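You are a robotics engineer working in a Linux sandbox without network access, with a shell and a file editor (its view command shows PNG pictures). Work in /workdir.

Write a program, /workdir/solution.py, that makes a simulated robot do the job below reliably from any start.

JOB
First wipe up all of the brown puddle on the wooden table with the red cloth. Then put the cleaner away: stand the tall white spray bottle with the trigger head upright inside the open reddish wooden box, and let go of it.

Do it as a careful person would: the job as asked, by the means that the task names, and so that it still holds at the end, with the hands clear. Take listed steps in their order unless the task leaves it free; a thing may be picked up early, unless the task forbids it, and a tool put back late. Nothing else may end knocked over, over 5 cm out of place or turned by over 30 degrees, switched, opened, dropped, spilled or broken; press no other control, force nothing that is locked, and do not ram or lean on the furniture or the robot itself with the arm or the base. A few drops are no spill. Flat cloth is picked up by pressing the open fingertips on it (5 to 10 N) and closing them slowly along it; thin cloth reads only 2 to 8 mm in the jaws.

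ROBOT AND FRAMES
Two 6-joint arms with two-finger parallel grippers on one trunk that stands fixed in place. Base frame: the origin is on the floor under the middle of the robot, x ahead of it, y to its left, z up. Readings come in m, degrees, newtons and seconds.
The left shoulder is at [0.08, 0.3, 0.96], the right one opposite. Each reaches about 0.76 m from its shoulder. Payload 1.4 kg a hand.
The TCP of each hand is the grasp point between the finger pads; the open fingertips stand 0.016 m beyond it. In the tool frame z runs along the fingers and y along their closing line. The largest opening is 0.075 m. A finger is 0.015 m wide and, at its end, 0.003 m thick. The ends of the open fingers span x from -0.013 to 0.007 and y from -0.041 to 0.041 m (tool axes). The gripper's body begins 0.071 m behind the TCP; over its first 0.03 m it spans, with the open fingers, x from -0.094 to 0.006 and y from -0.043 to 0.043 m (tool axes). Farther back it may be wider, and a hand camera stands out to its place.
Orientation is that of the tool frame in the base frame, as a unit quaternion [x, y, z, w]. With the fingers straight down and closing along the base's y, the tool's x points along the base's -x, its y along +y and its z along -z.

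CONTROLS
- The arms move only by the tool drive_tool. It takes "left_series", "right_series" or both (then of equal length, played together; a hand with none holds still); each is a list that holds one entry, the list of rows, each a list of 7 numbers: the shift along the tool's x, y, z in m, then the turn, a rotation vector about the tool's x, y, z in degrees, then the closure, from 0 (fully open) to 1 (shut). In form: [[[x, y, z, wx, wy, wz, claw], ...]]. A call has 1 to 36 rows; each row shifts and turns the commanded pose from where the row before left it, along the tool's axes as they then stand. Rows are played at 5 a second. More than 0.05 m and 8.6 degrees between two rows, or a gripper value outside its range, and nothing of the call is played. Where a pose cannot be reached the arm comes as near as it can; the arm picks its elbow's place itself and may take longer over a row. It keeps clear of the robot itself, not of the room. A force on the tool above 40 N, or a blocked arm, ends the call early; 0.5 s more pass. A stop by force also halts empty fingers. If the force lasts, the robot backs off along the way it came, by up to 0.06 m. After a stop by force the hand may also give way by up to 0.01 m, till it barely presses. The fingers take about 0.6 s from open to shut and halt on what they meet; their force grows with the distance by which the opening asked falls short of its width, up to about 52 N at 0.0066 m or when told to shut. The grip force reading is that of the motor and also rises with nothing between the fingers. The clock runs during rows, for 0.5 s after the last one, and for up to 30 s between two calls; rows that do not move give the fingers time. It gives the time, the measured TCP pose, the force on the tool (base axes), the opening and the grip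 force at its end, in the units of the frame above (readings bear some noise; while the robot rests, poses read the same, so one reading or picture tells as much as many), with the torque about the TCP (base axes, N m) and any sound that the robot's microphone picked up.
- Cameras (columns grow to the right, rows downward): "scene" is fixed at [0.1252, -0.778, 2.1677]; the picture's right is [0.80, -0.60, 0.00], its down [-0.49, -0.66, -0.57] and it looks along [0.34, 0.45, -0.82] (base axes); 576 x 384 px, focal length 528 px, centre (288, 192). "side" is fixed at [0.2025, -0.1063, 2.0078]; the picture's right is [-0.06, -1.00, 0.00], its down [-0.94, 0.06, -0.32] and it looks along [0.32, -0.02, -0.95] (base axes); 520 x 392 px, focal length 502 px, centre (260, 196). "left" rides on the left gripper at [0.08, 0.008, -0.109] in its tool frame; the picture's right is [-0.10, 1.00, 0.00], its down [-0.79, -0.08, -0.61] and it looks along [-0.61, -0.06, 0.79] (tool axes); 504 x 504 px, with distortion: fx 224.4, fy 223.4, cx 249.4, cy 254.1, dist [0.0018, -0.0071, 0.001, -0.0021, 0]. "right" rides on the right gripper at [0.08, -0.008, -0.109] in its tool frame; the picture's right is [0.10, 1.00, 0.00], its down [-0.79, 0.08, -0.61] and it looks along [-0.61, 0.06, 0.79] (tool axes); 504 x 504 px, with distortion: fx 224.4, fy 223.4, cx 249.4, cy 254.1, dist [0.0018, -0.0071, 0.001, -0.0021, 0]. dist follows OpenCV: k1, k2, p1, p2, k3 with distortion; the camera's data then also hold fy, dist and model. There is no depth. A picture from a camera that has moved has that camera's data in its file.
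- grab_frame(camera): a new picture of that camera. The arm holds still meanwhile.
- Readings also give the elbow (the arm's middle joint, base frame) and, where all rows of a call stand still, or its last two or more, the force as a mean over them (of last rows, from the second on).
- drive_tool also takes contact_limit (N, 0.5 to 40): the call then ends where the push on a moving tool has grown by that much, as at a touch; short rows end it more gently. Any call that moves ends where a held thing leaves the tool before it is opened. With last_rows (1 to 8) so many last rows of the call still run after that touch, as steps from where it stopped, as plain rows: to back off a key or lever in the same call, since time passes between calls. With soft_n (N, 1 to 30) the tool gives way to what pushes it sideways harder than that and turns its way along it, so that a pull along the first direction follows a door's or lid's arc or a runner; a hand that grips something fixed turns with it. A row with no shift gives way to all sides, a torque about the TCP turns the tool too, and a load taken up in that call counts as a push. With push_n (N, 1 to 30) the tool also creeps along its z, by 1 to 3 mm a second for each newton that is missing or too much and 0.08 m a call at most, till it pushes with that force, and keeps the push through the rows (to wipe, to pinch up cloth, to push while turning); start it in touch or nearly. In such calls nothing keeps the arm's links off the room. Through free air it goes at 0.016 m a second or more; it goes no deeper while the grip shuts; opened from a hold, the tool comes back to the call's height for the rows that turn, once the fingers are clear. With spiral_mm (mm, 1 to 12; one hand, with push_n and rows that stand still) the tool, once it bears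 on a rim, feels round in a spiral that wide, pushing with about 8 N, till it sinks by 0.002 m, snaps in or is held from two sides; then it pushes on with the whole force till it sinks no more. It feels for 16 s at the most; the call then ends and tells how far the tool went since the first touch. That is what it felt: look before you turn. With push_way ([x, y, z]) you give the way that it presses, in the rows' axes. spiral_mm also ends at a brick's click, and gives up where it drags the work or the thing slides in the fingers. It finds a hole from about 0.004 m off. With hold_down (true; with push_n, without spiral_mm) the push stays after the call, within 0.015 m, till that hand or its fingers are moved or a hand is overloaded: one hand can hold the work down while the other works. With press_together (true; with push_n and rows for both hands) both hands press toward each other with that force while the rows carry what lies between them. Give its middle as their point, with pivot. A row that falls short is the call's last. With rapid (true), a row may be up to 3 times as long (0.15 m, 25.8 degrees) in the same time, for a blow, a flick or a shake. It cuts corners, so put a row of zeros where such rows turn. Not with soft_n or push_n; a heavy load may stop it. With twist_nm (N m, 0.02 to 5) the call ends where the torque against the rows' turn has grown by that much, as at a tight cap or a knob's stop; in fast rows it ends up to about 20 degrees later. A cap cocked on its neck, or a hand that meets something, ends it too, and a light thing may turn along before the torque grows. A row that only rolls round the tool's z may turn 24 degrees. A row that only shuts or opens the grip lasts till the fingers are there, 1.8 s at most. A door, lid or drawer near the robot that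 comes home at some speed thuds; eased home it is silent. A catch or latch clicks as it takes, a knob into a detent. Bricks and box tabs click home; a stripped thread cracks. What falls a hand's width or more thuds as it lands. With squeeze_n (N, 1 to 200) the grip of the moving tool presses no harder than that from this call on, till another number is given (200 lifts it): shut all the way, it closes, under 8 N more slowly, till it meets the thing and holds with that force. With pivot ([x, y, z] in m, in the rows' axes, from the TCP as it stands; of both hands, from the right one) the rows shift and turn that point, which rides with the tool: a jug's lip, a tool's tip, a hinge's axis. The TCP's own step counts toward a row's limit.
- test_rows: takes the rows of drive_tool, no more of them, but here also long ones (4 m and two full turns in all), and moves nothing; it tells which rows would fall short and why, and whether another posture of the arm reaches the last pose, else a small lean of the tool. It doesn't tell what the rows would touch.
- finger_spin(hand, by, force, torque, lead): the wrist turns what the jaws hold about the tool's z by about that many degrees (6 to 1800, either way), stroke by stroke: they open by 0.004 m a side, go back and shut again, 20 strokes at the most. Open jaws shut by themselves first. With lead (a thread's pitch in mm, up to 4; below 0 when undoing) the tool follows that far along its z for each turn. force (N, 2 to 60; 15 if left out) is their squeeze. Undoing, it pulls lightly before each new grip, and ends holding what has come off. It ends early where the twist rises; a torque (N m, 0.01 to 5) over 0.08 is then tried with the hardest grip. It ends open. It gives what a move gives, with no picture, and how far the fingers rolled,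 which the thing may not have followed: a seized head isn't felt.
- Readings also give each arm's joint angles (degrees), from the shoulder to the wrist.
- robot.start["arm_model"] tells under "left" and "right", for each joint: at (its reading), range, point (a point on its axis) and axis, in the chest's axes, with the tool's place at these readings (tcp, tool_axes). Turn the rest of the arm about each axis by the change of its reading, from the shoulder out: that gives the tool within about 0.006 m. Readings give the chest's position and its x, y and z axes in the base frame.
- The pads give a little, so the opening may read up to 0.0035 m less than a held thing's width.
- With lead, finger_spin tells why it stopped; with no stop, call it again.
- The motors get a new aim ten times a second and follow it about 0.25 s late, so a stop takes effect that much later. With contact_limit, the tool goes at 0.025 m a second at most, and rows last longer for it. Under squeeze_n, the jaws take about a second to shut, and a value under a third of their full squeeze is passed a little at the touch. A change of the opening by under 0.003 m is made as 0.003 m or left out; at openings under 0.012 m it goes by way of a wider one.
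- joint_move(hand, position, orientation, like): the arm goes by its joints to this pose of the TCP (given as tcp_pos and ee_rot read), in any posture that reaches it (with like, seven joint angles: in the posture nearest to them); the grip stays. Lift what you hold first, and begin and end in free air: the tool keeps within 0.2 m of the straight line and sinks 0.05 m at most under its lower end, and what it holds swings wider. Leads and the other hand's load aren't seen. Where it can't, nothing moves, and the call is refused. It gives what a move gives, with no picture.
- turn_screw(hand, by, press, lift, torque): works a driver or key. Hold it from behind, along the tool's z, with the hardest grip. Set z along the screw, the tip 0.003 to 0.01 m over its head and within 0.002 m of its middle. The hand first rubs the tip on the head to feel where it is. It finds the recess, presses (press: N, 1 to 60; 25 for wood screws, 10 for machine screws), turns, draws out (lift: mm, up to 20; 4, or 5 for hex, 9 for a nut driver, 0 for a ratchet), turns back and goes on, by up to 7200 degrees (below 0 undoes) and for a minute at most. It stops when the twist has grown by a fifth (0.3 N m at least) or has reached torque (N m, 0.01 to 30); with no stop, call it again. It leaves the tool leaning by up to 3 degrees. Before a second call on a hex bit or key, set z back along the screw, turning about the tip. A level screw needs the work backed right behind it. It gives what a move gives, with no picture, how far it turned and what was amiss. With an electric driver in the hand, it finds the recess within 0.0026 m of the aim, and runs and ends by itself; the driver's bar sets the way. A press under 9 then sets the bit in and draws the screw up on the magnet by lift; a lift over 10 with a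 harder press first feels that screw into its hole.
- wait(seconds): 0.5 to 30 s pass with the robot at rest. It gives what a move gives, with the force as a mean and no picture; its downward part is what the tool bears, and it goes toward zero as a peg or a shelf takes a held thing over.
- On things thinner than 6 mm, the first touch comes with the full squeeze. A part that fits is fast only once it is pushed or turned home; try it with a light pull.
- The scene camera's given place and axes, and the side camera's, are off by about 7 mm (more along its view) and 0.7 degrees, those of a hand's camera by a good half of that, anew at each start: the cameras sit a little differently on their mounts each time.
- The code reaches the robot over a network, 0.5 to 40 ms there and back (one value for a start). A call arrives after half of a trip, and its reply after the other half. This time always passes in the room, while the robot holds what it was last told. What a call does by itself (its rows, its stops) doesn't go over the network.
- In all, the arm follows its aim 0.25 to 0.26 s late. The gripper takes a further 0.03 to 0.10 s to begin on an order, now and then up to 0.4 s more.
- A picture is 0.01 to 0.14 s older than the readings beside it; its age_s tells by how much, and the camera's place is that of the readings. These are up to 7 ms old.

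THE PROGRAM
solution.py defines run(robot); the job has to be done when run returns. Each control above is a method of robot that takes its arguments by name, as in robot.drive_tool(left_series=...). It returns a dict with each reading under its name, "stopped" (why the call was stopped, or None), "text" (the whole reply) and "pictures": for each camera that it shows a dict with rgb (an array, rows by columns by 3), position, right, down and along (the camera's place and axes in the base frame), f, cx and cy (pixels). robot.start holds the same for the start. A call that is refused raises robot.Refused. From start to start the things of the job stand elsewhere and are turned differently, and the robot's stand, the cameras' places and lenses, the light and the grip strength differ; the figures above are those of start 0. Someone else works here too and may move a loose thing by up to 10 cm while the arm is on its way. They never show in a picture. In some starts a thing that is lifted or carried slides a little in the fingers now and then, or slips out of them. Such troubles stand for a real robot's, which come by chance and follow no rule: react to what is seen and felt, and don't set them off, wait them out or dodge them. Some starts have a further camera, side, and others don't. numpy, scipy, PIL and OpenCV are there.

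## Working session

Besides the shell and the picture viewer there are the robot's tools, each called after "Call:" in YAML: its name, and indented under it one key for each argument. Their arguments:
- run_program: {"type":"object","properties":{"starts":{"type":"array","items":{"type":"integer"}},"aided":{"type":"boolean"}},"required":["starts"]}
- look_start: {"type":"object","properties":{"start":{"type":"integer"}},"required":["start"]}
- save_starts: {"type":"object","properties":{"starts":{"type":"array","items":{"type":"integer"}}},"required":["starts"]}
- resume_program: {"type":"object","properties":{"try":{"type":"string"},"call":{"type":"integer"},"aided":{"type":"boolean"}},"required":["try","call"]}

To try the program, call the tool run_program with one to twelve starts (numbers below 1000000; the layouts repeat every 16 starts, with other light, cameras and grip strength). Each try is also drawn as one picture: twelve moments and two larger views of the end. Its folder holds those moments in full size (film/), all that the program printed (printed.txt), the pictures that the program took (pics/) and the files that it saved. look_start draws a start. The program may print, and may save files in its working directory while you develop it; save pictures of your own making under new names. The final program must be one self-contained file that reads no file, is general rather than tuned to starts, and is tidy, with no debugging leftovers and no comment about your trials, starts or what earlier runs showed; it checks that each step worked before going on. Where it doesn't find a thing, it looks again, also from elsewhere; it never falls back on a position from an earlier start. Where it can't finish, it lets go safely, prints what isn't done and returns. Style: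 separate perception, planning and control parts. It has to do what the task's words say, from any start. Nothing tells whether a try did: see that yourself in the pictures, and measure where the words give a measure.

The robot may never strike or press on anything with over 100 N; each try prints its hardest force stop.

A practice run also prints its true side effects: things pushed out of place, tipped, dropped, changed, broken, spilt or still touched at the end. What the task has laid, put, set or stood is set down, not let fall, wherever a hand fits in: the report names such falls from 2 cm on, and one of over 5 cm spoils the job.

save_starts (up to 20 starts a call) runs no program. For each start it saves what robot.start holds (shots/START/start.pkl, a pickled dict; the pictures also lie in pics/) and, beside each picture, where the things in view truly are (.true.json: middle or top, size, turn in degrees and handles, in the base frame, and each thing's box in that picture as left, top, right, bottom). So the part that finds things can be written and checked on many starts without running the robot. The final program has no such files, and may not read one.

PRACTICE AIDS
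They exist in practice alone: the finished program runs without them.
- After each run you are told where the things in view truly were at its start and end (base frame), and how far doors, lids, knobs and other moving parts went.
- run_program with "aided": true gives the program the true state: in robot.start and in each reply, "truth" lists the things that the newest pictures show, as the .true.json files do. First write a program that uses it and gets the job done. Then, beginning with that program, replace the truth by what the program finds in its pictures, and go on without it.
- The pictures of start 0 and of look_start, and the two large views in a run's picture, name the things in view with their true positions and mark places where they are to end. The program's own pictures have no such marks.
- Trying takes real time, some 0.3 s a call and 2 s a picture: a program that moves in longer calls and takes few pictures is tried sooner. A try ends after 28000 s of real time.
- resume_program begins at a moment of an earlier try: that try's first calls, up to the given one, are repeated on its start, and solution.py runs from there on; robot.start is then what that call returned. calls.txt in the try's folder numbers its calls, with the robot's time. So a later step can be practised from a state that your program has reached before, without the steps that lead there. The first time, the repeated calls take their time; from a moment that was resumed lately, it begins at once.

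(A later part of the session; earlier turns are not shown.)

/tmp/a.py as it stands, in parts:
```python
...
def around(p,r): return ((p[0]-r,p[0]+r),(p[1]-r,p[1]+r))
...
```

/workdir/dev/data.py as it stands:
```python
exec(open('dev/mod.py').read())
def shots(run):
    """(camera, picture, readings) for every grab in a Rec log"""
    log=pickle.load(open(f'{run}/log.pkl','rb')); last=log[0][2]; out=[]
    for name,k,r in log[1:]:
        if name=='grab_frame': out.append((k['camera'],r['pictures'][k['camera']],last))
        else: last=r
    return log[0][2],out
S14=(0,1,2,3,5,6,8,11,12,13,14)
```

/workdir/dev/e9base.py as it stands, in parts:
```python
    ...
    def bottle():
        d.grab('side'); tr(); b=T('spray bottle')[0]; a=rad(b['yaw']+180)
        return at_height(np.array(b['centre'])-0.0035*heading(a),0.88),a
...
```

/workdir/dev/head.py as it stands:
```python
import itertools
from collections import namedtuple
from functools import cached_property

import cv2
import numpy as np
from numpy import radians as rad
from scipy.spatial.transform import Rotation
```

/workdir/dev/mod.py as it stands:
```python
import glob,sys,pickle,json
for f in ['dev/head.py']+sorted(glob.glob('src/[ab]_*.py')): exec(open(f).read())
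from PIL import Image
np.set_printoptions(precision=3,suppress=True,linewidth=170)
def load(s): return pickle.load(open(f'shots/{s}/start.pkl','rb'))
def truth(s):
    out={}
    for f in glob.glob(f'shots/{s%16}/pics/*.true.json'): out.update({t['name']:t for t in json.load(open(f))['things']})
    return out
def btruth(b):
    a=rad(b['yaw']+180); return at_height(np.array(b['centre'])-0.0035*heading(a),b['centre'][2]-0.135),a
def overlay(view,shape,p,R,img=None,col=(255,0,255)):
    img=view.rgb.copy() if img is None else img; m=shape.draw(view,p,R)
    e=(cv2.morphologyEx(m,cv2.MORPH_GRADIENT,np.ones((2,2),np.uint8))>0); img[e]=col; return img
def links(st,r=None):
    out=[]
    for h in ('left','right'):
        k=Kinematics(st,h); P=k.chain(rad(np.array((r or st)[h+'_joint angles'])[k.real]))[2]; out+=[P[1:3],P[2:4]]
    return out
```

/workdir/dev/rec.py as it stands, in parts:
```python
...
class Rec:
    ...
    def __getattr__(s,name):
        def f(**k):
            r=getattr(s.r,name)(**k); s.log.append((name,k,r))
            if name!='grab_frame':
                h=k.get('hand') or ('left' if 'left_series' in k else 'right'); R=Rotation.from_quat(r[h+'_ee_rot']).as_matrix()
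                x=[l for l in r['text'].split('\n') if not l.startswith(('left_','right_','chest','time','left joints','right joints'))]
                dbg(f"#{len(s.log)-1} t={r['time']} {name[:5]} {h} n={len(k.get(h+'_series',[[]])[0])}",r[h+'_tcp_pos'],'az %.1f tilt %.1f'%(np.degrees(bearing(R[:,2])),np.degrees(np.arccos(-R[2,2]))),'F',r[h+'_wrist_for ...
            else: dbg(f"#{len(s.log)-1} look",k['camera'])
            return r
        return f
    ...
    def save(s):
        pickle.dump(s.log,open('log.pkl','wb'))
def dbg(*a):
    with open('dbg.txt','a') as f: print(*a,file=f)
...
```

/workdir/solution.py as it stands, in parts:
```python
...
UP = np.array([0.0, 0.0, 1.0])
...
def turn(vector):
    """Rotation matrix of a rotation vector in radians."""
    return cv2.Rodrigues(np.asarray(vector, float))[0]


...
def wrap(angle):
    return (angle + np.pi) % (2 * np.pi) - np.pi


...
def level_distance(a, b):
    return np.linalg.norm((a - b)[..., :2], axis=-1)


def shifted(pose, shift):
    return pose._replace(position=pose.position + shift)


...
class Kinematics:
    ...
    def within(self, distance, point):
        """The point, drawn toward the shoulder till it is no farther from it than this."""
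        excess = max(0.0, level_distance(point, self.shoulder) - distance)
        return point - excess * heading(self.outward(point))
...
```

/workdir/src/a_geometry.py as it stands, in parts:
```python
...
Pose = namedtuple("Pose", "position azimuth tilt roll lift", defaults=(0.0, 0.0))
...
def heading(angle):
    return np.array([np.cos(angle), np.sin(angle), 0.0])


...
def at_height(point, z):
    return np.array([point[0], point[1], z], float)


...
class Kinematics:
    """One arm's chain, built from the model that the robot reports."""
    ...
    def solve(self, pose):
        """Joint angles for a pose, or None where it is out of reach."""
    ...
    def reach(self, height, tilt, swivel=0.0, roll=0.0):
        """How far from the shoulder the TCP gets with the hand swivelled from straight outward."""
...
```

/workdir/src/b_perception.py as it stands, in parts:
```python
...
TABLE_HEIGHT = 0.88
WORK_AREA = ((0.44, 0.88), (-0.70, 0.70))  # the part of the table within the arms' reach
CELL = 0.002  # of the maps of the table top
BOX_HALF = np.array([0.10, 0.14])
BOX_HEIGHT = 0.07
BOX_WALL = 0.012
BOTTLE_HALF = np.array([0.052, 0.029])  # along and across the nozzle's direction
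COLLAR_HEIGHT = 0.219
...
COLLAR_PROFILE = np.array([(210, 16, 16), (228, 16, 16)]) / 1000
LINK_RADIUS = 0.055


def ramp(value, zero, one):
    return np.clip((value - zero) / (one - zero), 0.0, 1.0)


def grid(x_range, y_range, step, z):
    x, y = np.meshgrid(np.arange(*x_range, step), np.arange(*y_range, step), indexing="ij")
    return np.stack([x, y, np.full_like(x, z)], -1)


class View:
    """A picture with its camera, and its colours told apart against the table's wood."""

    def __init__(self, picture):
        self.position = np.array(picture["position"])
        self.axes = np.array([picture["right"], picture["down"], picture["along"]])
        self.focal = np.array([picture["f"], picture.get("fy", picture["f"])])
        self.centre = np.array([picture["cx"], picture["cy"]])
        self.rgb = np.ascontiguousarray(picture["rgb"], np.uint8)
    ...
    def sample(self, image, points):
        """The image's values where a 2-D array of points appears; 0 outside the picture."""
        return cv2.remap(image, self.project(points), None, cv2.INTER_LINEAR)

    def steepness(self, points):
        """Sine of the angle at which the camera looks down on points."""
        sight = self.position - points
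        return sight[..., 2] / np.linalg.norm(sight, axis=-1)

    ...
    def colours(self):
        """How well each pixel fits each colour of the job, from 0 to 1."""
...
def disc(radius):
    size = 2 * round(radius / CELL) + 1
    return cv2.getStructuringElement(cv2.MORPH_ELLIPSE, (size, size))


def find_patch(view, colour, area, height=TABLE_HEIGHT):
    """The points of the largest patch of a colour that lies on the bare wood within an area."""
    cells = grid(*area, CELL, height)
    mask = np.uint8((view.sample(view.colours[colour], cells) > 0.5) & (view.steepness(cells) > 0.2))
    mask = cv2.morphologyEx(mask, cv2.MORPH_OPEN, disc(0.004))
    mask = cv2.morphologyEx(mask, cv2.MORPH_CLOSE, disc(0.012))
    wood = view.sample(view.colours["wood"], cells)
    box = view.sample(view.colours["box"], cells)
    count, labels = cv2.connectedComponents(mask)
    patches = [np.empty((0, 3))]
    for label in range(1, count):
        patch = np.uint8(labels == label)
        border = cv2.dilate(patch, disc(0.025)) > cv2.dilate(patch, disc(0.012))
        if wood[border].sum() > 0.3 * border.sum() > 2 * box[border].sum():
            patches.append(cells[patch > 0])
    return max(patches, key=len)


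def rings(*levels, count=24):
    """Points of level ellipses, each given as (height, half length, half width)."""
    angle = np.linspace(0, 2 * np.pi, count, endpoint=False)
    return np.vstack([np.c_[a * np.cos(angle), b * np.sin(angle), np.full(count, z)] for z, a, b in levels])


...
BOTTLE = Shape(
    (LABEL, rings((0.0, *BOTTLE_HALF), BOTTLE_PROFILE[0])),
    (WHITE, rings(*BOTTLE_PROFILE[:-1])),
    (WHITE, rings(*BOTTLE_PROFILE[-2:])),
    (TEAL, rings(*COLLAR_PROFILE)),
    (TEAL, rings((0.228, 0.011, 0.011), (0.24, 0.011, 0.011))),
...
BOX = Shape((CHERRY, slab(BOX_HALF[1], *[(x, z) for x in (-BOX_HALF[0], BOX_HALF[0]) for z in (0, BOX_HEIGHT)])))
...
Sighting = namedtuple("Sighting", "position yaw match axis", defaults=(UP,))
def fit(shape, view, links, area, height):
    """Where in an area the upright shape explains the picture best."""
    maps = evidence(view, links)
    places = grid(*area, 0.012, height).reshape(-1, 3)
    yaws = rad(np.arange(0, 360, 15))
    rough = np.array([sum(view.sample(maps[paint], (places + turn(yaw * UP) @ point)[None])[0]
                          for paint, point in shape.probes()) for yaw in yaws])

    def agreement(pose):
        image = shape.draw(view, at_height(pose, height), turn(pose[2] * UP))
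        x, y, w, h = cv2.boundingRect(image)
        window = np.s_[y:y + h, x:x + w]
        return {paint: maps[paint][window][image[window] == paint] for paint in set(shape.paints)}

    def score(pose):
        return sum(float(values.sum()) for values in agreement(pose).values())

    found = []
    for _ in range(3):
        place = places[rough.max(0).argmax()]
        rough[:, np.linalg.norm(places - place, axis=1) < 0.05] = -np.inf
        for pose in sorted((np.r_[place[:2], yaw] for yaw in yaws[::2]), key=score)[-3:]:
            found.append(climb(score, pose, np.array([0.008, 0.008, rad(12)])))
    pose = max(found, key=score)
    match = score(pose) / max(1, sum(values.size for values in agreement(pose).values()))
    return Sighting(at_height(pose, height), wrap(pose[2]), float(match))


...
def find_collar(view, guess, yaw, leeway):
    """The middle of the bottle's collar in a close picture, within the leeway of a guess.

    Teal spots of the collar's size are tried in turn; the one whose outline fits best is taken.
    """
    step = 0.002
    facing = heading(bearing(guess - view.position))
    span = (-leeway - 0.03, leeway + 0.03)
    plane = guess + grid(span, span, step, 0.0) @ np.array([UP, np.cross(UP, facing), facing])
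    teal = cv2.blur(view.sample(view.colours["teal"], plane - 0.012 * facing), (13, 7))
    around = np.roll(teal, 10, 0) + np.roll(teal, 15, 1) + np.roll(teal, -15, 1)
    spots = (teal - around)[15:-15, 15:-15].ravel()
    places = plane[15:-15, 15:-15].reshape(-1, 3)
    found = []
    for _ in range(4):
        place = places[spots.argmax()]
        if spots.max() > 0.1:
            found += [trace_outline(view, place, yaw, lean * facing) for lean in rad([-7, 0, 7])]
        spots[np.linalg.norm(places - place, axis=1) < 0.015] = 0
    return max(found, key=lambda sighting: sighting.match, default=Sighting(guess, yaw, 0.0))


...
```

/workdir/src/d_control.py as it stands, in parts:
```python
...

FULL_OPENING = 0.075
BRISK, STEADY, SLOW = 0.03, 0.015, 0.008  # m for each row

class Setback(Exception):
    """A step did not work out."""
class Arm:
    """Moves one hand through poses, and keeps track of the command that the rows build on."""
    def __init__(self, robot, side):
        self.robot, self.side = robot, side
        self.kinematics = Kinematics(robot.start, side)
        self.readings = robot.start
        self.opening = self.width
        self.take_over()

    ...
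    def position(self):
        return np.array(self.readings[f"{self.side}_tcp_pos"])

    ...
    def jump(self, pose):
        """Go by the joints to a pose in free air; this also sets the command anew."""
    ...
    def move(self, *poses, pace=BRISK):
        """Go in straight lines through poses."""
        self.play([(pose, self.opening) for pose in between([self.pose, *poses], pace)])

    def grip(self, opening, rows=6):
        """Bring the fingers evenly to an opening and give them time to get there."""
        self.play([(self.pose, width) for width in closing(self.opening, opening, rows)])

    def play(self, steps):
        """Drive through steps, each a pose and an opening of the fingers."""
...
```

```bash
cd /workdir && python - <<'EOF'
exec(open('dev/data.py').read())
k=Kinematics(load(0),'right'); print(np.degrees(k.low),np.degrees(k.high),k.shoulder)
for z in (1.04,1.07,1.1,1.13,1.23):
    print(z,[(p,min([r for r in np.arange(0.2,0.6,0.01) if k.solve(Pose(at_height(k.shoulder+r*heading(0.3),z),0.3+rad(p),rad(90))) is not None]+[9]).round(2).item()) for p in (0,15,30,45)])
k=Kinematics(load(0),'left')
print([(t,round(k.reach(0.9,rad(t)),3),round(k.reach(0.94,rad(t)),3)) for t in (38,40,42,44,46)],k.reach(1.03,rad(30)),k.reach(1.04,rad(42),0,rad(85)),k.reach(1.2,rad(20)))
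EOF
```

```text
[-146.  -86.   29.  -86.    4. -116.] [171. 116. 173.  86. 176. 116.] [ 0.06  -0.3    0.919]
1.04 [(0, 0.23), (15, 0.21), (30, 0.2), (45, 0.26)]
1.07 [(0, 0.21), (15, 0.2), (30, 0.2), (45, 0.26)]
1.1 [(0, 0.2), (15, 0.2), (30, 0.2), (45, 0.26)]
1.13 [(0, 0.2), (15, 0.2), (30, 0.2), (45, 0.26)]
1.23 [(0, 0.2), (15, 0.2), (30, 0.2), (45, 0.26)]
[(38, 0.618, 0.603), (40, 0.626, 0.612), (42, 0.636, 0.621), (44, 0.643, 0.631), (46, 0.653, 0.639)] 0.513625 0.6136250000000001 0.398
```

```bash
cd /workdir && python - <<'EOF'
s=open('src/b_perception.py').read()
i=s.index('def find_patch'); j=s.index('def rings(')
s=s[:i]+'''def find_patch(view, colour, area, height):
    """The points of the largest patch of a colour on the bare wood of an area, or None.

    Pieces that lie close together count as one patch, since glare may cut through it.
    """
    cells = grid(*area, CELL, height)
    mask = np.uint8((view.sample(view.colours[colour], cells) > 0.5) & (view.steepness(cells) > 0.2))
    mask = cv2.morphologyEx(cv2.morphologyEx(mask, cv2.MORPH_OPEN, disc(0.004)), cv2.MORPH_CLOSE, disc(0.012))
    wood, box = (view.sample(view.colours[name], cells) for name in ("wood", "box"))
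    count, labels = cv2.connectedComponents(cv2.dilate(mask, disc(0.02)))
    patches = []
    for label in range(1, count):
        border = cv2.morphologyEx(np.uint8(labels == label), cv2.MORPH_GRADIENT, disc(0.004)) > 0
        patch = cells[(labels == label) & (mask > 0)]
        if len(patch) * CELL ** 2 > LEAST_AREA[colour] and wood[border].mean() > max(0.3, 3 * box[border].mean()):
            patches.append(patch)
    return max(patches, key=len, default=None)


def bare_share(view, points):
    """How much of these points of the table shows bare wood."""
    return float(view.sample(view.colours["wood"], points[None]).mean())


'''+s[j:]
s=s.replace('''LINK_RADIUS = 0.055
''','''LINK_RADIUS = 0.055

LEAST_AREA = {"cloth": 25e-4, "puddle": 1.5e-4}
LEAST_MATCH = 0.15
LEAST_OUTLINE_MATCH = 0.68
''')
s=s.replace('''class View:''','''def around(point, radius):
    return (point[0] - radius, point[0] + radius), (point[1] - radius, point[1] + radius)


class View:''')
s=s.replace('BOX_WALL = 0.012\n','BOX_WALL = 0.013\n')
s=s.replace('''    """Where in an area the upright shape explains the picture best."""''','''    """Where in an area the upright shape explains the picture best, or None."""''')
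s=s.replace('''    return Sighting(at_height(pose, height), wrap(pose[2]), float(match))''','''    return Sighting(at_height(pose, height), wrap(pose[2]), float(match)) if match > LEAST_MATCH else None''')
s=s.replace('''    """The middle of the bottle's collar in a close picture, within the leeway of a guess.
''','''    """The middle of the bottle's collar in a close picture, within the leeway of a guess, or None.
''')
s=s.replace('''    return max(found, key=lambda sighting: sighting.match, default=Sighting(guess, yaw, 0.0))''','''    found = [sighting for sighting in found if sighting.match > LEAST_OUTLINE_MATCH]
    return max(found, key=lambda sighting: sighting.match, default=None)''')
open('src/b_perception.py','w').write(s)

s=open('src/d_control.py').read()
s=s.replace("        self.opening = self.width\n","        self.opening = min(self.width, FULL_OPENING)\n")
s=s.replace('''FULL_OPENING = 0.075
''','')
open('src/d_control.py','w').write(s)
EOF
cat > src/c_planning.py <<'EOF'
# ----------------------------------------------------------------------------
# Planning
# ----------------------------------------------------------------------------

FULL_OPENING = 0.075

TABLE_TILTS = rad([38, 40, 42, 44, 46])  # leaning any more, the hand's camera meets the table
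TOUCH_HEIGHT = 0.02  # of the TCP when the slanting fingertips rest on the table
LANE_SPACING = 0.025
WIPE_MARGIN = 0.04

LEVEL = rad(90)
GRIP_HEIGHT = 0.191  # of the TCP above the bottle's foot, at its neck
GRIP_DEPTH = 0.005  # of the neck behind the TCP
# The nozzle's turns from the way of approach at which the fingers miss the trigger, and their opening.
APPROACHES = [(rad(angle), FULL_OPENING) for angle in (0, -25, 25, 180)] + [(rad(-90), 0.05), (rad(90), 0.05)]
SWIVELS = rad(np.arange(-45, 46, 5))


def between(poses, pace):
    """Poses for one row each along straight lines through the given ones, without the first."""
    steps = []
    for start, end in zip(poses, poses[1:]):
        a, b = np.hstack(start), np.hstack(end)
        change = np.abs(b - a)
        count = max(np.linalg.norm(change[:3]) / pace, change[3:6].max() / rad(6), change[6] / 1.2, 1)
        steps += [Pose(row[:3], *row[3:]) for row in np.linspace(a, b, int(np.ceil(count)) + 1)[1:]]
    return steps


def closing(start, end, rows):
    """Openings for one row each, with two more rows for the fingers to arrive."""
    return [*np.linspace(start, end, rows + 1)[1:].tolist(), end, end]


def first_reachable(kinematics, poses):
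    """The first of the poses that is within reach; failing that, the last."""
    return next((pose for pose in poses if kinematics.solve(pose) is not None), poses[-1])


def resting(kinematics):
    """A pose off the table and out of the fixed cameras' way."""
    return Pose(at_height(kinematics.shoulder + 0.25 * heading(0), 1.02), 0.0, rad(20))


def lookouts(kinematics):
    """Poses short of the table from which the hand's camera overlooks it."""
    return [Pose(at_height(kinematics.shoulder + 0.27 * heading(azimuth), 1.22), azimuth, rad(22))
            for azimuth in rad([0, -25, 25])]


def looking_down_on(kinematics, point):
    """A pose with the hand rolled aside, so that its camera sees a point from above."""
    azimuth = kinematics.outward(point)
    return Pose(at_height(kinematics.within(0.6, point - 0.12 * heading(azimuth)), 1.04), azimuth, rad(42), rad(85))


def looking_ahead_at(kinematics, point):
    """A pose just short of a point, with the hand's camera on it."""
    azimuth = kinematics.outward(point)
    return Pose(at_height(kinematics.within(0.54, point - 0.07 * heading(azimuth)), 1.02), azimuth, rad(35))


def slanting(kinematics, point, press=0.0):
    """The steepest pose that gets the fingertips to a point, or as near to it as they come."""
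    point = kinematics.within(kinematics.reach(point[2], TABLE_TILTS[-1]), point)
    azimuth = kinematics.outward(point)
    return first_reachable(kinematics, [Pose(point, azimuth, tilt, lift=-press) for tilt in TABLE_TILTS])


def pinch_point(kinematics, cloth, bottle):
    """A point well inside the cloth that the hand reaches with ease and clear of the bottle."""
    hull = cv2.convexHull(np.float32(cloth[:, :2]))
    points = cloth[::5]
    depth = np.array([cv2.pointPolygonTest(hull, point[:2].tolist(), True) for point in points])
    radius = level_distance(points, kinematics.shoulder)
    easy = kinematics.reach(points[0, 2] + TOUCH_HEIGHT, TABLE_TILTS[0])
    merit = np.minimum(depth, 0.055) - 1.2 * np.maximum(radius - easy, 0) - 0.1 * level_distance(points, cloth.mean(0))
    if bottle is not None:
        hand = [points + (kinematics.shoulder - points) * (back / radius)[:, None] for back in (0, 0.08, 0.16, 0.24)]
        merit -= np.maximum(0.15 - level_distance(np.array(hand), bottle.position).min(0), 0)
    return points[merit.argmax()]


def wiping_lanes(kinematics, stain, height):
    """Corners of a zigzag over the stain and its margin, from the far side to the near one."""
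    radii = level_distance(stain, kinematics.shoulder)
    azimuths = [kinematics.outward(point) for point in stain]
    far = min(radii.max() + WIPE_MARGIN / 2, kinematics.reach(height, TABLE_TILTS[-1]))
    near = min(radii.min(), far) - WIPE_MARGIN
    ends = [min(azimuths) - WIPE_MARGIN / near, max(azimuths) + WIPE_MARGIN / near]
    corners = []
    for radius in np.linspace(far, near, int(np.ceil((far - near) / LANE_SPACING)) + 1):
        corners += [at_height(kinematics.shoulder + radius * heading(azimuth), height) for azimuth in ends]
        ends.reverse()
    return corners


def holding(foot, azimuth, roll=0.0, lift=0.0, lean=0.0):
    """The pose in which the level hand has the neck of a bottle with its foot at this place."""
    up_the_bottle = np.cos(lean) * UP - np.sin(lean) * heading(azimuth)
    return Pose(foot + GRIP_HEIGHT * up_the_bottle + GRIP_DEPTH * heading(azimuth), azimuth, LEVEL + lean, roll, lift)


def carrying(kinematics, foot, azimuth, roll, lift):
    """Like holding, but where the arm is too short the bottle leans, with its foot outward."""
    return first_reachable(kinematics, [holding(foot, azimuth, roll, lift, lean) for lean in rad(np.arange(0, 31, 3))])


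def choose_approach(kinematics, bottle):
    """The azimuth from which to come at the bottle's neck, and the fingers' opening."""
    outward = kinematics.outward(bottle.position)
    wanted, opening = min(((wrap(bottle.yaw - nozzle - outward), opening) for nozzle, opening in APPROACHES),
                          key=lambda choice: abs(choice[0]))
    spare = bottle.position + 0.015 * heading(outward) + 0.015 * UP
    poses = [holding(spare, outward + swivel) for swivel in np.linspace(wanted, 0, 10)]
    return first_reachable(kinematics, poses).azimuth, opening


def room_in(box, foot, yaw):
    """The least gap between the box's walls and a bottle in it; below 0 it isn't inside."""
    outline = rings((0.0, *BOTTLE_HALF)) @ turn(yaw * UP).T + foot
    local = (outline - box.position) @ turn(box.yaw * UP)
    return float((BOX_HALF - BOX_WALL - np.abs(local[:, :2])).min())


def choose_spot(kinematics, box, nozzle, swivel):
    """Where in the box to stand the bottle, and the hand's azimuth there.

    The nozzle's turn is counted from the hand's azimuth; the wrist should keep near its swivel.
    """
    middle = box.position + BOX_WALL * UP
    choices = []
    for other in SWIVELS:
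        foot = kinematics.within(kinematics.reach(middle[2] + GRIP_HEIGHT + 0.02, LEVEL, other) - GRIP_DEPTH, middle)
        azimuth = kinematics.outward(foot) + other
        merit = min(room_in(box, foot, azimuth + nozzle), 0.055) - 0.015 * abs(other - swivel) - 0.005 * abs(other)
        choices.append((merit, foot, azimuth))
    return max(choices, key=lambda choice: choice[0])[1:]
EOF
cat > src/e_job.py <<'EOF'


class Eyes:
    """Takes the pictures in which things are looked for."""

    def __init__(self, robot, arms):
        self.robot, self.arms = robot, arms
        self.fixed = [camera for camera in ("side", "scene") if camera in robot.start["pictures"]]

    def look(self, camera):
        return View(self.robot.grab_frame(camera=camera)["pictures"][camera])

    def links(self):
        return [link for arm in self.arms for link in arm.links()]

    def search(self, name, find, arm):
        """What find makes of the first picture that shows the thing, and that picture's camera.

        The fixed cameras are tried first, then again with the arm elsewhere and with its own camera.
        """
        for pose in [None, *lookouts(arm.kinematics)]:
            if pose:
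                arm.move(pose)
            for camera in self.fixed + ([arm.side] if pose else []):
                found = find(self.look(camera))
                if found is not None:
                    return found, camera
        raise Setback(f"the {name} can't be found")


# ----------------------------------------------------------------------------
# The job
# ----------------------------------------------------------------------------


class Wiping:
    """Wipes up the puddle with the cloth and lays the cloth back."""

    GOAL = "wiping up the puddle"
    ROUNDS = 3
    WIPE_FORCE, PINCH_FORCE = 3.0, 7.0
    THINNEST_FOLD = 0.0008

    def __init__(self, arm, eyes):
        self.arm, self.eyes, self.kinematics = arm, eyes, arm.kinematics
        self.table = TABLE_HEIGHT  # as this hand feels it
        self.stain = None
        self.cloth_place = None

    def attempt(self):
        if self.stain is None:
            self.find_puddle()
        self.pick_up_cloth()
        self.scrub()
        self.lay_down_cloth()
        self.inspect()

    def withdraw(self):
        if self.has_cloth():
            self.lay_down_cloth()
        self.let_go()
        self.arm.move(resting(self.kinematics))

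    def find_puddle(self):
        rough, _ = self.eyes.search("puddle", lambda view: find_patch(view, "puddle", WORK_AREA, self.table), self.arm)
        _, close = self.look_for_brown(rough)
        self.stain = rough if close is None else close

    def look_for_brown(self, points):
        middle = points.mean(0)
        self.arm.move(looking_down_on(self.kinematics, middle))
        view = self.eyes.look(self.arm.side)
        return view, find_patch(view, "puddle", around(middle, 0.13), self.table)

    def pick_up_cloth(self):
        self.arm.move(resting(self.kinematics))
        (cloth, bottle), _ = self.eyes.search("cloth", self.find_cloth_and_bottle, self.arm)
        point = pinch_point(self.kinematics, cloth, bottle)
        self.arm.move(looking_ahead_at(self.kinematics, point))
        cloth = find_patch(self.eyes.look(self.arm.side), "cloth", around(point, 0.25), self.table)
        if cloth is None:
            raise Setback("the cloth is no longer where it was seen")
        point = pinch_point(self.kinematics, cloth, bottle)
        self.arm.move(self.above(point, 0.05))
        self.arm.move(self.pressing(point, self.WIPE_FORCE), pace=SLOW)
        self.table = self.arm.position[2] - TOUCH_HEIGHT
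        firm = self.pressing(point, self.PINCH_FORCE)
        self.arm.play([(pose, FULL_OPENING) for pose in between([self.arm.pose, firm], SLOW)]
                      + [(firm, opening) for opening in closing(FULL_OPENING, 0.0, 12)]
                      + [(pose, 0.0) for pose in between([firm, self.pressing(point, self.WIPE_FORCE)], SLOW)])
        self.table = self.arm.position[2] - TOUCH_HEIGHT
        self.arm.move(self.above(point, 0.03), pace=STEADY)
        if self.cloth_place is None:
            self.cloth_place = point
        self.check_cloth()

    def find_cloth_and_bottle(self, view):
        cloth = find_patch(view, "cloth", WORK_AREA, TABLE_HEIGHT)
        return None if cloth is None else (cloth, fit(BOTTLE, view, self.eyes.links(), WORK_AREA, TABLE_HEIGHT))

    def scrub(self):
        corners = wiping_lanes(self.kinematics, self.stain, self.table + TOUCH_HEIGHT)
        for _ in range(self.ROUNDS):
            self.arm.move(self.above(corners[0], 0.025))
            self.arm.move(*[self.pressing(corner, self.WIPE_FORCE) for corner in corners],
                          self.above(corners[-1], 0.025), pace=STEADY)
            self.check_cloth()

    def lay_down_cloth(self):
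        self.arm.move(self.above(self.cloth_place, 0.03), self.pressing(self.cloth_place, 0.0), pace=STEADY)
        self.let_go()

    def let_go(self):
        if self.arm.opening < FULL_OPENING:
            self.arm.grip(FULL_OPENING)
        if self.arm.position[2] < 1.0:
            self.arm.move(looking_ahead_at(self.kinematics, self.arm.position))

    def inspect(self):
        view, rest = self.look_for_brown(self.stain)
        if rest is not None:
            self.stain = np.vstack([self.stain, rest])
            raise Setback("some of the puddle is left")
        if bare_share(view, self.stain) < 0.7:
            raise Setback("the wiped place doesn't show bare wood")

    def has_cloth(self):
        return self.arm.opening == 0 and self.arm.width > self.THINNEST_FOLD

    def check_cloth(self):
        if not self.has_cloth():
            raise Setback("the cloth isn't in the fingers")

    def pressing(self, point, force):
        return slanting(self.kinematics, at_height(point, self.table + TOUCH_HEIGHT), force)

    def above(self, point, gap):
        return slanting(self.kinematics, at_height(point, self.table + TOUCH_HEIGHT + gap))


class Stowing:
    """Takes the bottle by its neck, stands it in the box and lets go."""

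    GOAL = "standing the bottle in the box"
    WEIGHT = 7.0
    CARRY_HEIGHT = 0.16
    NECK_WIDTHS = (0.02, 0.04)

    def __init__(self, arm, eyes):
        self.arm, self.eyes, self.kinematics = arm, eyes, arm.kinematics
        self.camera = self.bottle = self.box = None
        self.origin = self.azimuth = self.roll = self.opening = None

    def attempt(self):
        self.survey()
        if not self.is_stowed():
            self.grasp()
            self.put_in_box()
            self.release()
            self.arm.move(resting(self.kinematics))
            self.survey()
        if not self.is_stowed():
            raise Setback("the bottle doesn't stand in the box")

    def withdraw(self):
        if self.has_bottle():
            self.lift(self.arm.position)
            self.hover(self.origin, self.azimuth)
            self.set_down(self.origin, self.azimuth)
        if self.arm.pose.tilt > rad(60):
            self.release()
        self.arm.move(resting(self.kinematics))

    def survey(self):
        (self.bottle, self.box), self.camera = self.eyes.search("bottle or the box", self.find_both, self.arm)

    def find_both(self, view):
        found = [fit(shape, view, self.eyes.links(), WORK_AREA, TABLE_HEIGHT) for shape in (BOTTLE, BOX)]
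        return found if all(found) else None

    def is_stowed(self):
        return room_in(self.box, self.bottle.position, self.bottle.yaw) > -0.012

    def grasp(self):
        self.azimuth, self.opening = choose_approach(self.kinematics, self.bottle)
        self.origin, self.roll = self.bottle.position, 0.0
        self.arm.grip(self.opening, rows=2)
        for standoff, rise, leeway, pace in ((0.18, 0.025, 0.07, BRISK), (0.1, 0, 0.03, STEADY), (0.05, 0, 0.02, SLOW)):
            foot = self.origin - standoff * heading(self.azimuth) + rise * UP
            self.arm.move(holding(foot, self.azimuth, self.roll), pace=pace)
            collar = find_collar(self.eyes.look(self.arm.side), self.origin + COLLAR_HEIGHT * UP, self.bottle.yaw, leeway)
            if collar is None:
                raise Setback("the bottle is no longer where it was seen")
            self.origin = collar.position - COLLAR_HEIGHT * UP
            self.roll = float(np.arcsin(collar.axis @ np.cross(heading(self.azimuth), UP)))
        self.arm.move(holding(self.origin, self.azimuth, self.roll), pace=SLOW)
        self.arm.grip(0.0)
        self.check_bottle()

    def put_in_box(self):
        self.bottle = self.see_again(BOTTLE, self.bottle)
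        offset = self.origin - self.bottle.position
        nozzle = self.bottle.yaw - self.azimuth
        swivel = self.azimuth - self.kinematics.outward(self.origin)
        self.box = self.see_again(BOX, self.box)
        for _ in range(4):
            box = self.box
            foot, azimuth = choose_spot(self.kinematics, box._replace(position=box.position + offset), nozzle, swivel)
            self.lift(self.arm.position)
            self.hover(foot, azimuth)
            self.box = self.see_again(BOX, box)
            if level_distance(self.box.position, box.position) > 0.03:
                continue
            self.set_down(foot, azimuth)
            meant = Sighting(foot - offset, azimuth + nozzle, 0.0)
            seen = self.see_again(BOTTLE, meant)
            if room_in(self.box, seen.position, seen.yaw) > 0 and self.arm.position[2] < foot[2] + GRIP_HEIGHT + 0.05:
                return
            offset = at_height(foot - seen.position, offset[2])
        raise Setback("the bottle doesn't come to stand on the box's floor")

    def see_again(self, shape, last):
        """A new sighting by the fixed camera of the survey, or the last one where it is hidden."""
        if self.camera not in self.eyes.fixed:
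            return last
        view = self.eyes.look(self.camera)
        return fit(shape, view, self.eyes.links(), around(last.position, 0.13), last.position[2]) or last

    def lift(self, position):
        pose = self.arm.pose
        if pose.lift < self.WEIGHT:
            self.arm.move(pose._replace(lift=self.WEIGHT / 2))
            self.hover(at_height(position - GRIP_DEPTH * heading(pose.azimuth), self.origin[2]), pose.azimuth)

    def hover(self, foot, azimuth):
        above = at_height(foot, self.origin[2] + self.CARRY_HEIGHT)
        self.arm.jump(carrying(self.kinematics, above, azimuth, self.roll, self.WEIGHT))
        self.check_bottle()

    def set_down(self, foot, azimuth):
        stages = [carrying(self.kinematics, foot + gap * UP, azimuth, self.roll, self.WEIGHT) for gap in (0.1, 0.05, 0)]
        self.arm.move(*stages, stages[-1]._replace(lift=self.WEIGHT / 2), pace=SLOW)
        self.arm.move(carrying(self.kinematics, at_height(foot, self.arm.position[2] - GRIP_HEIGHT), azimuth, self.roll, -1.0))
        self.check_bottle()

    def release(self):
        self.arm.grip(self.opening, rows=8)
        pose = self.arm.pose._replace(lift=0.0)
        self.arm.move(shifted(pose, -0.12 * heading(pose.azimuth)), pace=SLOW)

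    def has_bottle(self):
        return self.arm.opening == 0 and self.NECK_WIDTHS[0] < self.arm.width < self.NECK_WIDTHS[1]

    def check_bottle(self):
        if not self.has_bottle():
            raise Setback("the bottle's neck isn't in the fingers")


def carry_out(step, attempts=5):
    """Try a step till it has worked, withdrawing the hand each time; tell whether it did."""
    for _ in range(attempts):
        try:
            step.attempt()
            step.withdraw()
            return True
        except Setback as setback:
            print(f"Setback in {step.GOAL}: {setback}.")
        with suppress(Setback):
            step.withdraw()
    return False


def run(robot):
    left, right = Arm(robot, "left"), Arm(robot, "right")
    eyes = Eyes(robot, (left, right))
    for arm in (left, right):
        with suppress(Setback):
            arm.jump(resting(arm.kinematics))
    steps = [Wiping(left, eyes), Stowing(right, eyes)]
    while steps and carry_out(steps[0]):
        steps.pop(0)
    print("Not done: " + " and ".join(step.GOAL for step in steps) + "." if steps else "The job is done.")
EOF
sed -i 's/^from functools/from contextlib import suppress\nfrom functools/' dev/head.py
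cat > dev/wrap.py <<'EOF'

# ---- development only
_run=run
def _spy(name,fmt):
    f=globals()[name]
    def g(*a,**k):
        r=f(*a,**k); dbg('   ',name,fmt(r,*a)); return r
    globals()[name]=g
_s=lambda r:None if r is None else f"{r.position} yaw {np.degrees(r.yaw):.0f} m {r.match:.2f} {r.axis[:2]}"
_spy('fit',lambda r,sh,*a:('bottle ' if sh is BOTTLE else 'box ')+str(_s(r)))
_spy('find_collar',lambda r,*a:_s(r))
_spy('find_patch',lambda r,v,c,*a:(c,None if r is None else (round(len(r)*CELL**2*1e4),r.mean(0))))
_spy('bare_share',lambda r,*a:r)
_spy('pinch_point',lambda r,*a:r)
_spy('room_in',lambda r,*a:'') if False else None
_spy('choose_spot',lambda r,k,b,n,s:(r[0],round(np.degrees(r[1])),'room %.3f'%room_in(b,r[0],r[1]+n)))
_spy('choose_approach',lambda r,k,b:('psi',round(np.degrees(r[0]-k.outward(b.position))),'noz',round(np.degrees(wrap(b.yaw-r[0]))),r[1]))
def run(robot):
    robot=Rec(robot)
    if NOSIDE: robot.start=dict(robot.start,pictures={k:v for k,v in robot.start['pictures'].items() if k!='side'})
    if ONLY=='bottle': Wiping.attempt=lambda s:None
    if ONLY=='wipe': Stowing.attempt=lambda s:None
    try: _run(robot)
    finally: robot.save()
EOF
cat > dev/build.sh <<'EOF'
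#!/bin/bash
# build.sh final | build.sh ONLY NOSIDE
cd /workdir
python - "$@" <<'PY'
import sys,glob
parts=[open(f).read().strip('\n') for f in ['dev/head.py']+sorted(glob.glob('src/*.py'))]
s='\n\n\n'.join(parts)+'\n'
if sys.argv[1]!='final': s+=f"\nONLY={sys.argv[1]!r}; NOSIDE={len(sys.argv)>2}\n"+open('dev/rec.py').read()+open('dev/wrap.py').read()
compile(s,'solution.py','exec'); open('solution.py','w').write(s)
PY
EOF
chmod +x dev/build.sh
python - <<'EOF'
s=open('/workdir/dev/rec.py').read()
s=s.replace("""            else: dbg(f"#{len(s.log)-1} look",k['camera'])
""","""            else:
                dbg(f"#{len(s.log)-1} look",k['camera'],*[f"{t['name'][:10]} {t['centre']} yaw {t.get('yaw')} tilt {t.get('tilt')}" for t in r.get('truth') or [] if t['name'] in ('spray bottle','cherry box')])
""")
open('/workdir/dev/rec.py','w').write(s)
EOF
dev/build.sh bottle
```

```text
(no output)
```

Call:
run_program:
  starts: [1,5,8,15]
  aided: true

```text
start 1: the program ran to its end; ended at 38 s after 27 calls; force stops 0; side effects: none; picture: runs/015_start1/film.png
truly, at the start (base frame, m): solvent cloth middle [0.683, 0.258, 0.881], its own corners [[0.573, 0.329, 0.881], [0.574, 0.19, 0.881], [0.79, 0.192, 0.881], [0.789, 0.33, 0.881]], 100% lying open; spray bottle middle [0.668, 0.03, 1.015], turned 25.0 degrees; cherry box middle [0.752, -0.25, 0.915], turned 168.0 degrees; spray bottle trigger middle [0.635, 0.014, 1.105], turned to -0.0 degrees (shut 0.0, open 20.0)
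truly, at the end (base frame, m): solvent cloth middle [0.683, 0.258, 0.881], its own corners [[0.573, 0.329, 0.881], [0.574, 0.19, 0.881], [0.79, 0.192, 0.881], [0.789, 0.33, 0.881]], 100% lying open; spray bottle middle [0.75, -0.24, 1.025], turned 2.0 degrees; cherry box middle [0.752, -0.25, 0.915], turned 168.0 degrees; spray bottle trigger middle [0.714, -0.241, 1.115], turned to -0.0 degrees (shut 0.0, open 20.0)
truly, parts that move: spray bottle trigger turns from 0 (shut) to 20 (open) degrees: -0 at the start, -0 to -0 on the way, -0 at the end
The job is done.

start 5: the program ran to its end; ended at 41 s after 28 calls; force stops 0; side effects: none; picture: runs/015_start5/film.png
truly, at the start (base frame, m): solvent cloth middle [0.683, 0.058, 0.881], its own corners [[0.573, 0.129, 0.881], [0.574, -0.01, 0.881], [0.79, -0.008, 0.881], [0.789, 0.13, 0.881]], 100% lying open; spray bottle middle [0.558, -0.113, 1.015], turned -43.0 degrees; cherry box middle [0.717, -0.392, 0.915], turned -103.0 degrees; spray bottle trigger middle [0.532, -0.088, 1.105], turned to -0.0 degrees (shut 0.0, open 20.0)
truly, at the end (base frame, m): solvent cloth middle [0.683, 0.058, 0.881], its own corners [[0.573, 0.129, 0.881], [0.574, -0.01, 0.881], [0.79, -0.008, 0.881], [0.789, 0.13, 0.881]], 100% lying open; spray bottle middle [0.702, -0.393, 1.025], turned -50.0 degrees; cherry box middle [0.717, -0.392, 0.915], turned -103.0 degrees; spray bottle trigger middle [0.678, -0.365, 1.115], turned to -0.0 degrees (shut 0.0, open 20.0)
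truly, parts that move: spray bottle trigger turns from 0 (shut) to 20 (open) degrees: -0 at the start, -0 to -0 on the way, -0 at the end
The job is done.

start 8: the program ran to its end; ended at 39 s after 27 calls; force stops 0; side effects: none; picture: runs/015_start8/film.png
truly, at the start (base frame, m): solvent cloth middle [0.683, 0.058, 0.881], its own corners [[0.573, 0.129, 0.881], [0.574, -0.01, 0.881], [0.79, -0.008, 0.881], [0.789, 0.13, 0.881]], 100% lying open; spray bottle middle [0.757, -0.224, 1.015], turned 136.0 degrees; cherry box middle [0.747, -0.459, 0.915], turned 127.0 degrees; spray bottle trigger middle [0.783, -0.249, 1.105], turned to -0.0 degrees (shut 0.0, open 20.0)
truly, at the end (base frame, m): solvent cloth middle [0.683, 0.058, 0.881], its own corners [[0.573, 0.129, 0.881], [0.574, -0.01, 0.881], [0.79, -0.008, 0.881], [0.789, 0.13, 0.881]], 100% lying open; spray bottle middle [0.734, -0.469, 1.025], turned -167.0 degrees; cherry box middle [0.747, -0.459, 0.915], turned 127.0 degrees
truly, parts that move: spray bottle trigger turns from 0 (shut) to 20 (open) degrees: -0 at the start, -0 to -0 on the way, -0 at the end
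The job is done.

start 15: the program ran to its end; ended at 41 s after 28 calls; force stops 0; side effects: none; picture: runs/015_start15/film.png
truly, at the start (base frame, m): solvent cloth middle [0.683, 0.058, 0.881], its own corners [[0.573, 0.129, 0.881], [0.574, -0.01, 0.881], [0.79, -0.008, 0.881], [0.789, 0.13, 0.881]], 100% lying open; spray bottle middle [0.623, -0.262, 1.015], turned 76.0 degrees; cherry box middle [0.679, -0.51, 0.915], turned -101.0 degrees; spray bottle trigger middle [0.615, -0.298, 1.105], turned to -0.0 degrees (shut 0.0, open 20.0)
truly, at the end (base frame, m): solvent cloth middle [0.683, 0.058, 0.881], its own corners [[0.573, 0.129, 0.881], [0.574, -0.01, 0.881], [0.79, -0.008, 0.881], [0.789, 0.13, 0.881]], 100% lying open; spray bottle middle [0.682, -0.503, 1.025], turned 18.0 degrees; cherry box middle [0.679, -0.51, 0.915], turned -101.0 degrees; spray bottle trigger middle [0.647, -0.514, 1.115], turned to -0.0 degrees (shut 0.0, open 20.0)
truly, parts that move: spray bottle trigger turns from 0 (shut) to 20 (open) degrees: -0 at the start, -0 to -0 on the way, -0 at the end
The job is done.
```

```bash
cd /workdir && cut -c1-190 runs/015_start1/dbg.txt | tail -n +4; echo; for s in 5 8 15; do echo == $s; cut -c1-170 runs/015_start$s/dbg.txt | grep -A30 'choose_spot' | head -14; done; dev/build.sh all
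```

```text
#4 look side spray bott [0.668, 0.03, 1.015] yaw 25.0 tilt 0 cherry box [0.752, -0.25, 0.915] yaw 168.0 tilt 0
    fit bottle [0.674 0.041 0.88 ] yaw -156 m 0.88 [0. 0.]
    fit box [ 0.756 -0.237  0.88 ] yaw -12 m 0.92 [0. 0.]
    choose_approach ('psi', -5, 'noz', -180, 0.075)
#5 t=5.0 drive right n=4 [0.313, -0.2993, 1.0224] az 0.5 tilt 20.6 F [0.7, 1.2, 1.3] w 0.075
#6 t=7.9 drive right n=12 [0.5111, -0.033, 1.0916] az 23.5 tilt 89.1 F [-3.8, -3.6, -0.4] w 0.075
#7 look right spray bott [0.668, 0.03, 1.015] yaw 25.0 tilt 0 cherry box [0.752, -0.25, 0.915] yaw 168.0 tilt 0
    find_collar [0.676 0.03  1.098] yaw -155 m 0.83 [ 0.011 -0.047]
#8 t=9.9 drive right n=6 [0.5851, -0.0105, 1.0698] az 23.9 tilt 89.8 F [-8.0, -4.0, -1.2] w 0.075
#9 look right spray bott [0.668, 0.03, 1.015] yaw 25.0 tilt 0 cherry box [0.752, -0.25, 0.915] yaw 168.0 tilt 0
    find_collar [0.676 0.026 1.097] yaw -158 m 0.90 [-0.009 -0.048]
#10 t=12.0 drive right n=7 [0.6315, 0.0083, 1.0743] az 23.8 tilt 90.8 F [-5.7, -3.3, -1.5] w 0.075
#11 look right spray bott [0.668, 0.03, 1.015] yaw 25.0 tilt 0 cherry box [0.752, -0.25, 0.915] yaw 168.0 tilt 0
    find_collar [0.678 0.028 1.1  ] yaw -156 m 0.84 [-0.012 -0.055]
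#12 t=14.1 drive right n=7 [0.6787, 0.0306, 1.0785] az 23.9 tilt 91.0 F [-12.8, -7.5, -2.1] w 0.075
#13 t=16.4 drive right n=8 [0.6791, 0.0316, 1.0799] az 24.2 tilt 90.8 F [-4.1, -0.8, 0.8] w 0.0317
#14 look side spray bott [0.671, 0.029, 1.016] yaw 27.0 tilt 1 cherry box [0.752, -0.25, 0.915] yaw 168.0 tilt 0
    fit bottle [0.68  0.039 0.88 ] yaw -154 m 0.26 [0. 0.]
#15 look side spray bott [0.671, 0.029, 1.016] yaw 27.0 tilt 1 cherry box [0.752, -0.25, 0.915] yaw 168.0 tilt 0
    fit box [ 0.756 -0.237  0.88 ] yaw -12 m 0.92 [0. 0.]
    choose_spot (array([ 0.754, -0.248,  0.894]), 4, 'room 0.037')
#16 t=18.2 drive right n=3 [0.6792, 0.0309, 1.0822] az 24.2 tilt 91.1 F [-2.6, -1.6, -3.2] w 0.0317
#17 t=19.3 joint right n=0 [0.6582, 0.0205, 1.2404] az 24.1 tilt 97.0 F [-1.8, -1.9, -8.3] w 0.0317
#18 t=20.3 joint right n=0 [0.7409, -0.2944, 1.2231] az -0.9 tilt 94.6 F [-10.9, -6.5, -14.4] w 0.0317
#19 look side spray bott [0.738, -0.302, 1.155] yaw 2.0 tilt 2 cherry box [0.752, -0.25, 0.915] yaw 168.0 tilt 0
    fit box [ 0.756 -0.237  0.88 ] yaw -12 m 0.76 [0. 0.]
#20 t=25.5 drive right n=23 [0.7609, -0.2471, 1.0912] az 4.5 tilt 91.4 F [5.0, 1.3, -1.3] w 0.0317
#21 t=26.8 drive right n=4 [0.7607, -0.2469, 1.0883] az 4.4 tilt 91.0 F [0.8, -0.5, 0.4] w 0.0317
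#22 look side spray bott [0.753, -0.246, 1.025] yaw 8.0 tilt 1 cherry box [0.752, -0.25, 0.915] yaw 168.0 tilt 0
    fit bottle [ 0.759 -0.235  0.893] yaw -172 m 0.37 [0. 0.]
#23 t=30.4 drive right n=10 [0.7589, -0.2472, 1.0806] az 4.5 tilt 89.1 F [0.8, 0.4, -0.6] w 0.0747
#24 t=34.0 drive right n=15 [0.6415, -0.2545, 1.0837] az 4.5 tilt 89.2 F [6.1, 0.8, -0.2] w 0.0747
#25 t=36.9 drive right n=12 [0.3141, -0.301, 1.0206] az 0.2 tilt 20.5 F [4.4, 2.3, 3.5] w 0.0747
#26 look side spray bott [0.75, -0.24, 1.025] yaw 2.0 tilt 0 cherry box [0.752, -0.25, 0.915] yaw 168.0 tilt 0
    fit bottle [ 0.761 -0.234  0.88 ] yaw 180 m 0.95 [0. 0.]
    fit box [ 0.756 -0.237  0.88 ] yaw -12 m 0.70 [0. 0.]
#27 t=38.2 drive right n=1 [0.314, -0.301, 1.0205] az -0.1 tilt 20.4 F [2.9, 0.5, 1.0] w 0.0747

== 5
    choose_spot (array([ 0.687, -0.391,  0.919]), 37, 'room 0.046')
#17 t=20.3 drive right n=3 [0.5345, -0.1179, 1.1003] az 44.3 tilt 90.5 F [-2.3, -0.5, -1.5] w 0.0304
#18 t=21.4 joint right n=0 [0.5378, -0.1191, 1.2562] az 44.1 tilt 90.3 F [0.5, 1.7, -7.7] w 0.0304
#19 t=22.7 joint right n=0 [0.6696, -0.4289, 1.2497] az 32.5 tilt 98.9 F [-16.6, 6.1, -15.9] w 0.0304
#20 look side spray bott [0.699, -0.424, 1.125] yaw -56.0 tilt 8 cherry box [0.717, -0.392, 0.915] yaw -103.0 tilt 0
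    fit box [ 0.71  -0.395  0.88 ] yaw -102 m 0.80 [0. 0.]
#21 t=28.1 drive right n=24 [0.6946, -0.3919, 1.1111] az 36.3 tilt 90.9 F [13.7, -5.4, 0.3] w 0.0304
#22 t=29.4 drive right n=4 [0.6951, -0.3919, 1.1075] az 36.4 tilt 90.6 F [4.4, -2.3, 0.3] w 0.0304
#23 look side spray bott [0.717, -0.384, 1.026] yaw -51.0 tilt 6 cherry box [0.717, -0.392, 0.915] yaw -103.0 tilt 0
    fit bottle [ 0.714 -0.388  0.893] yaw 115 m 0.44 [0. 0.]
#24 t=33.0 drive right n=10 [0.6933, -0.3911, 1.0987] az 36.3 tilt 89.1 F [-1.2, 0.5, -1.5] w 0.0498
#25 t=36.6 drive right n=15 [0.599, -0.4603, 1.1037] az 36.7 tilt 89.8 F [5.8, -3.6, 0.8] w 0.0498
#26 t=39.5 drive right n=12 [0.314, -0.3002, 1.0198] az 0.7 tilt 20.3 F [2.0, -1.1, 2.3] w 0.0498
#27 look side spray bott [0.702, -0.393, 1.025] yaw -50.0 tilt 0 cherry box [0.717, -0.392, 0.915] yaw -103.0 tilt 0
== 8
    choose_spot (array([ 0.752, -0.461,  0.889]), 12, 'room 0.048')
#16 t=19.2 drive right n=3 [0.7581, -0.2248, 1.0751] az -17.5 tilt 90.8 F [-14.9, -2.2, -5.3] w 0.0318
#17 t=20.2 joint right n=0 [0.7389, -0.2125, 1.2028] az -16.2 tilt 97.5 F [-2.7, -1.1, -10.6] w 0.0318
#18 t=21.4 joint right n=0 [0.7197, -0.5124, 1.1832] az 5.9 tilt 97.7 F [18.5, -15.0, -2.2] w 0.032
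#19 look side spray bott [0.722, -0.512, 1.116] yaw 175.0 tilt 3 cherry box [0.747, -0.459, 0.915] yaw 127.0 tilt 0
    fit box [ 0.747 -0.464  0.88 ] yaw -54 m 0.70 [0. 0.]
#20 t=26.8 drive right n=23 [0.754, -0.461, 1.0905] az 11.8 tilt 90.4 F [-1.0, 0.5, -4.2] w 0.0318
#21 t=28.1 drive right n=4 [0.7547, -0.4622, 1.0875] az 11.7 tilt 89.4 F [-10.7, 4.0, -2.5] w 0.0318
#22 look side spray bott [0.75, -0.462, 1.029] yaw -179.0 tilt 7 cherry box [0.747, -0.459, 0.915] yaw 127.0 tilt 0
    fit bottle [ 0.761 -0.467  0.893] yaw 3 m 0.48 [0. 0.]
#23 t=31.3 drive right n=10 [0.7545, -0.4626, 1.088] az 11.9 tilt 89.3 F [-9.7, 2.8, -1.0] w 0.075
#24 t=34.8 drive right n=15 [0.6429, -0.4844, 1.0818] az 11.6 tilt 89.1 F [7.6, -3.8, 1.2] w 0.075
#25 t=38.0 drive right n=13 [0.3139, -0.2995, 1.0226] az 0.2 tilt 20.3 F [3.1, -1.3, 1.9] w 0.075
#26 look side spray bott [0.734, -0.469, 1.025] yaw -167.0 tilt 0 cherry box [0.747, -0.459, 0.915] yaw 127.0 tilt 0
== 15
    choose_spot (array([ 0.676, -0.513,  0.901]), -64, 'room 0.049')
#17 t=20.9 drive right n=3 [0.6186, -0.2626, 1.0833] az -11.1 tilt 90.6 F [-5.4, -0.2, -3.5] w 0.0322
#18 t=22.0 joint right n=0 [0.6227, -0.2602, 1.2316] az -11.4 tilt 89.6 F [-3.6, -0.8, -12.7] w 0.0318
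#19 t=23.1 joint right n=0 [0.662, -0.4915, 1.2199] az -63.4 tilt 100.4 F [-3.9, -1.4, -8.6] w 0.0318
#20 look side spray bott [0.667, -0.5, 1.141] yaw 18.0 tilt 7 cherry box [0.679, -0.51, 0.915] yaw -101.0 tilt 0
    fit box [ 0.68  -0.505  0.88 ] yaw -100 m 0.37 [0. 0.]
#21 t=28.6 drive right n=24 [0.6804, -0.5171, 1.0965] az -64.1 tilt 91.0 F [6.4, -0.9, -0.9] w 0.0318
#22 t=29.9 drive right n=4 [0.6804, -0.5168, 1.0946] az -63.9 tilt 90.6 F [5.3, -0.2, 0.7] w 0.0318
#23 look side spray bott [0.683, -0.509, 1.026] yaw 18.0 tilt 3 cherry box [0.679, -0.51, 0.915] yaw -101.0 tilt 0
    fit bottle [ 0.686 -0.509  0.893] yaw -165 m 0.30 [0. 0.]
#24 t=33.3 drive right n=10 [0.6818, -0.515, 1.0943] az -63.3 tilt 90.6 F [-2.2, 0.9, -0.1] w 0.0493
#25 t=36.9 drive right n=15 [0.6284, -0.4106, 1.0887] az -63.9 tilt 89.4 F [11.1, -0.1, 1.3] w 0.0497
#26 t=39.8 drive right n=12 [0.3139, -0.3028, 1.0205] az -1.1 tilt 20.5 F [4.3, 0.4, 1.9] w 0.0497
#27 look side spray bott [0.682, -0.503, 1.025] yaw 18.0 tilt 0 cherry box [0.679, -0.51, 0.915] yaw -101.0 tilt 0
```

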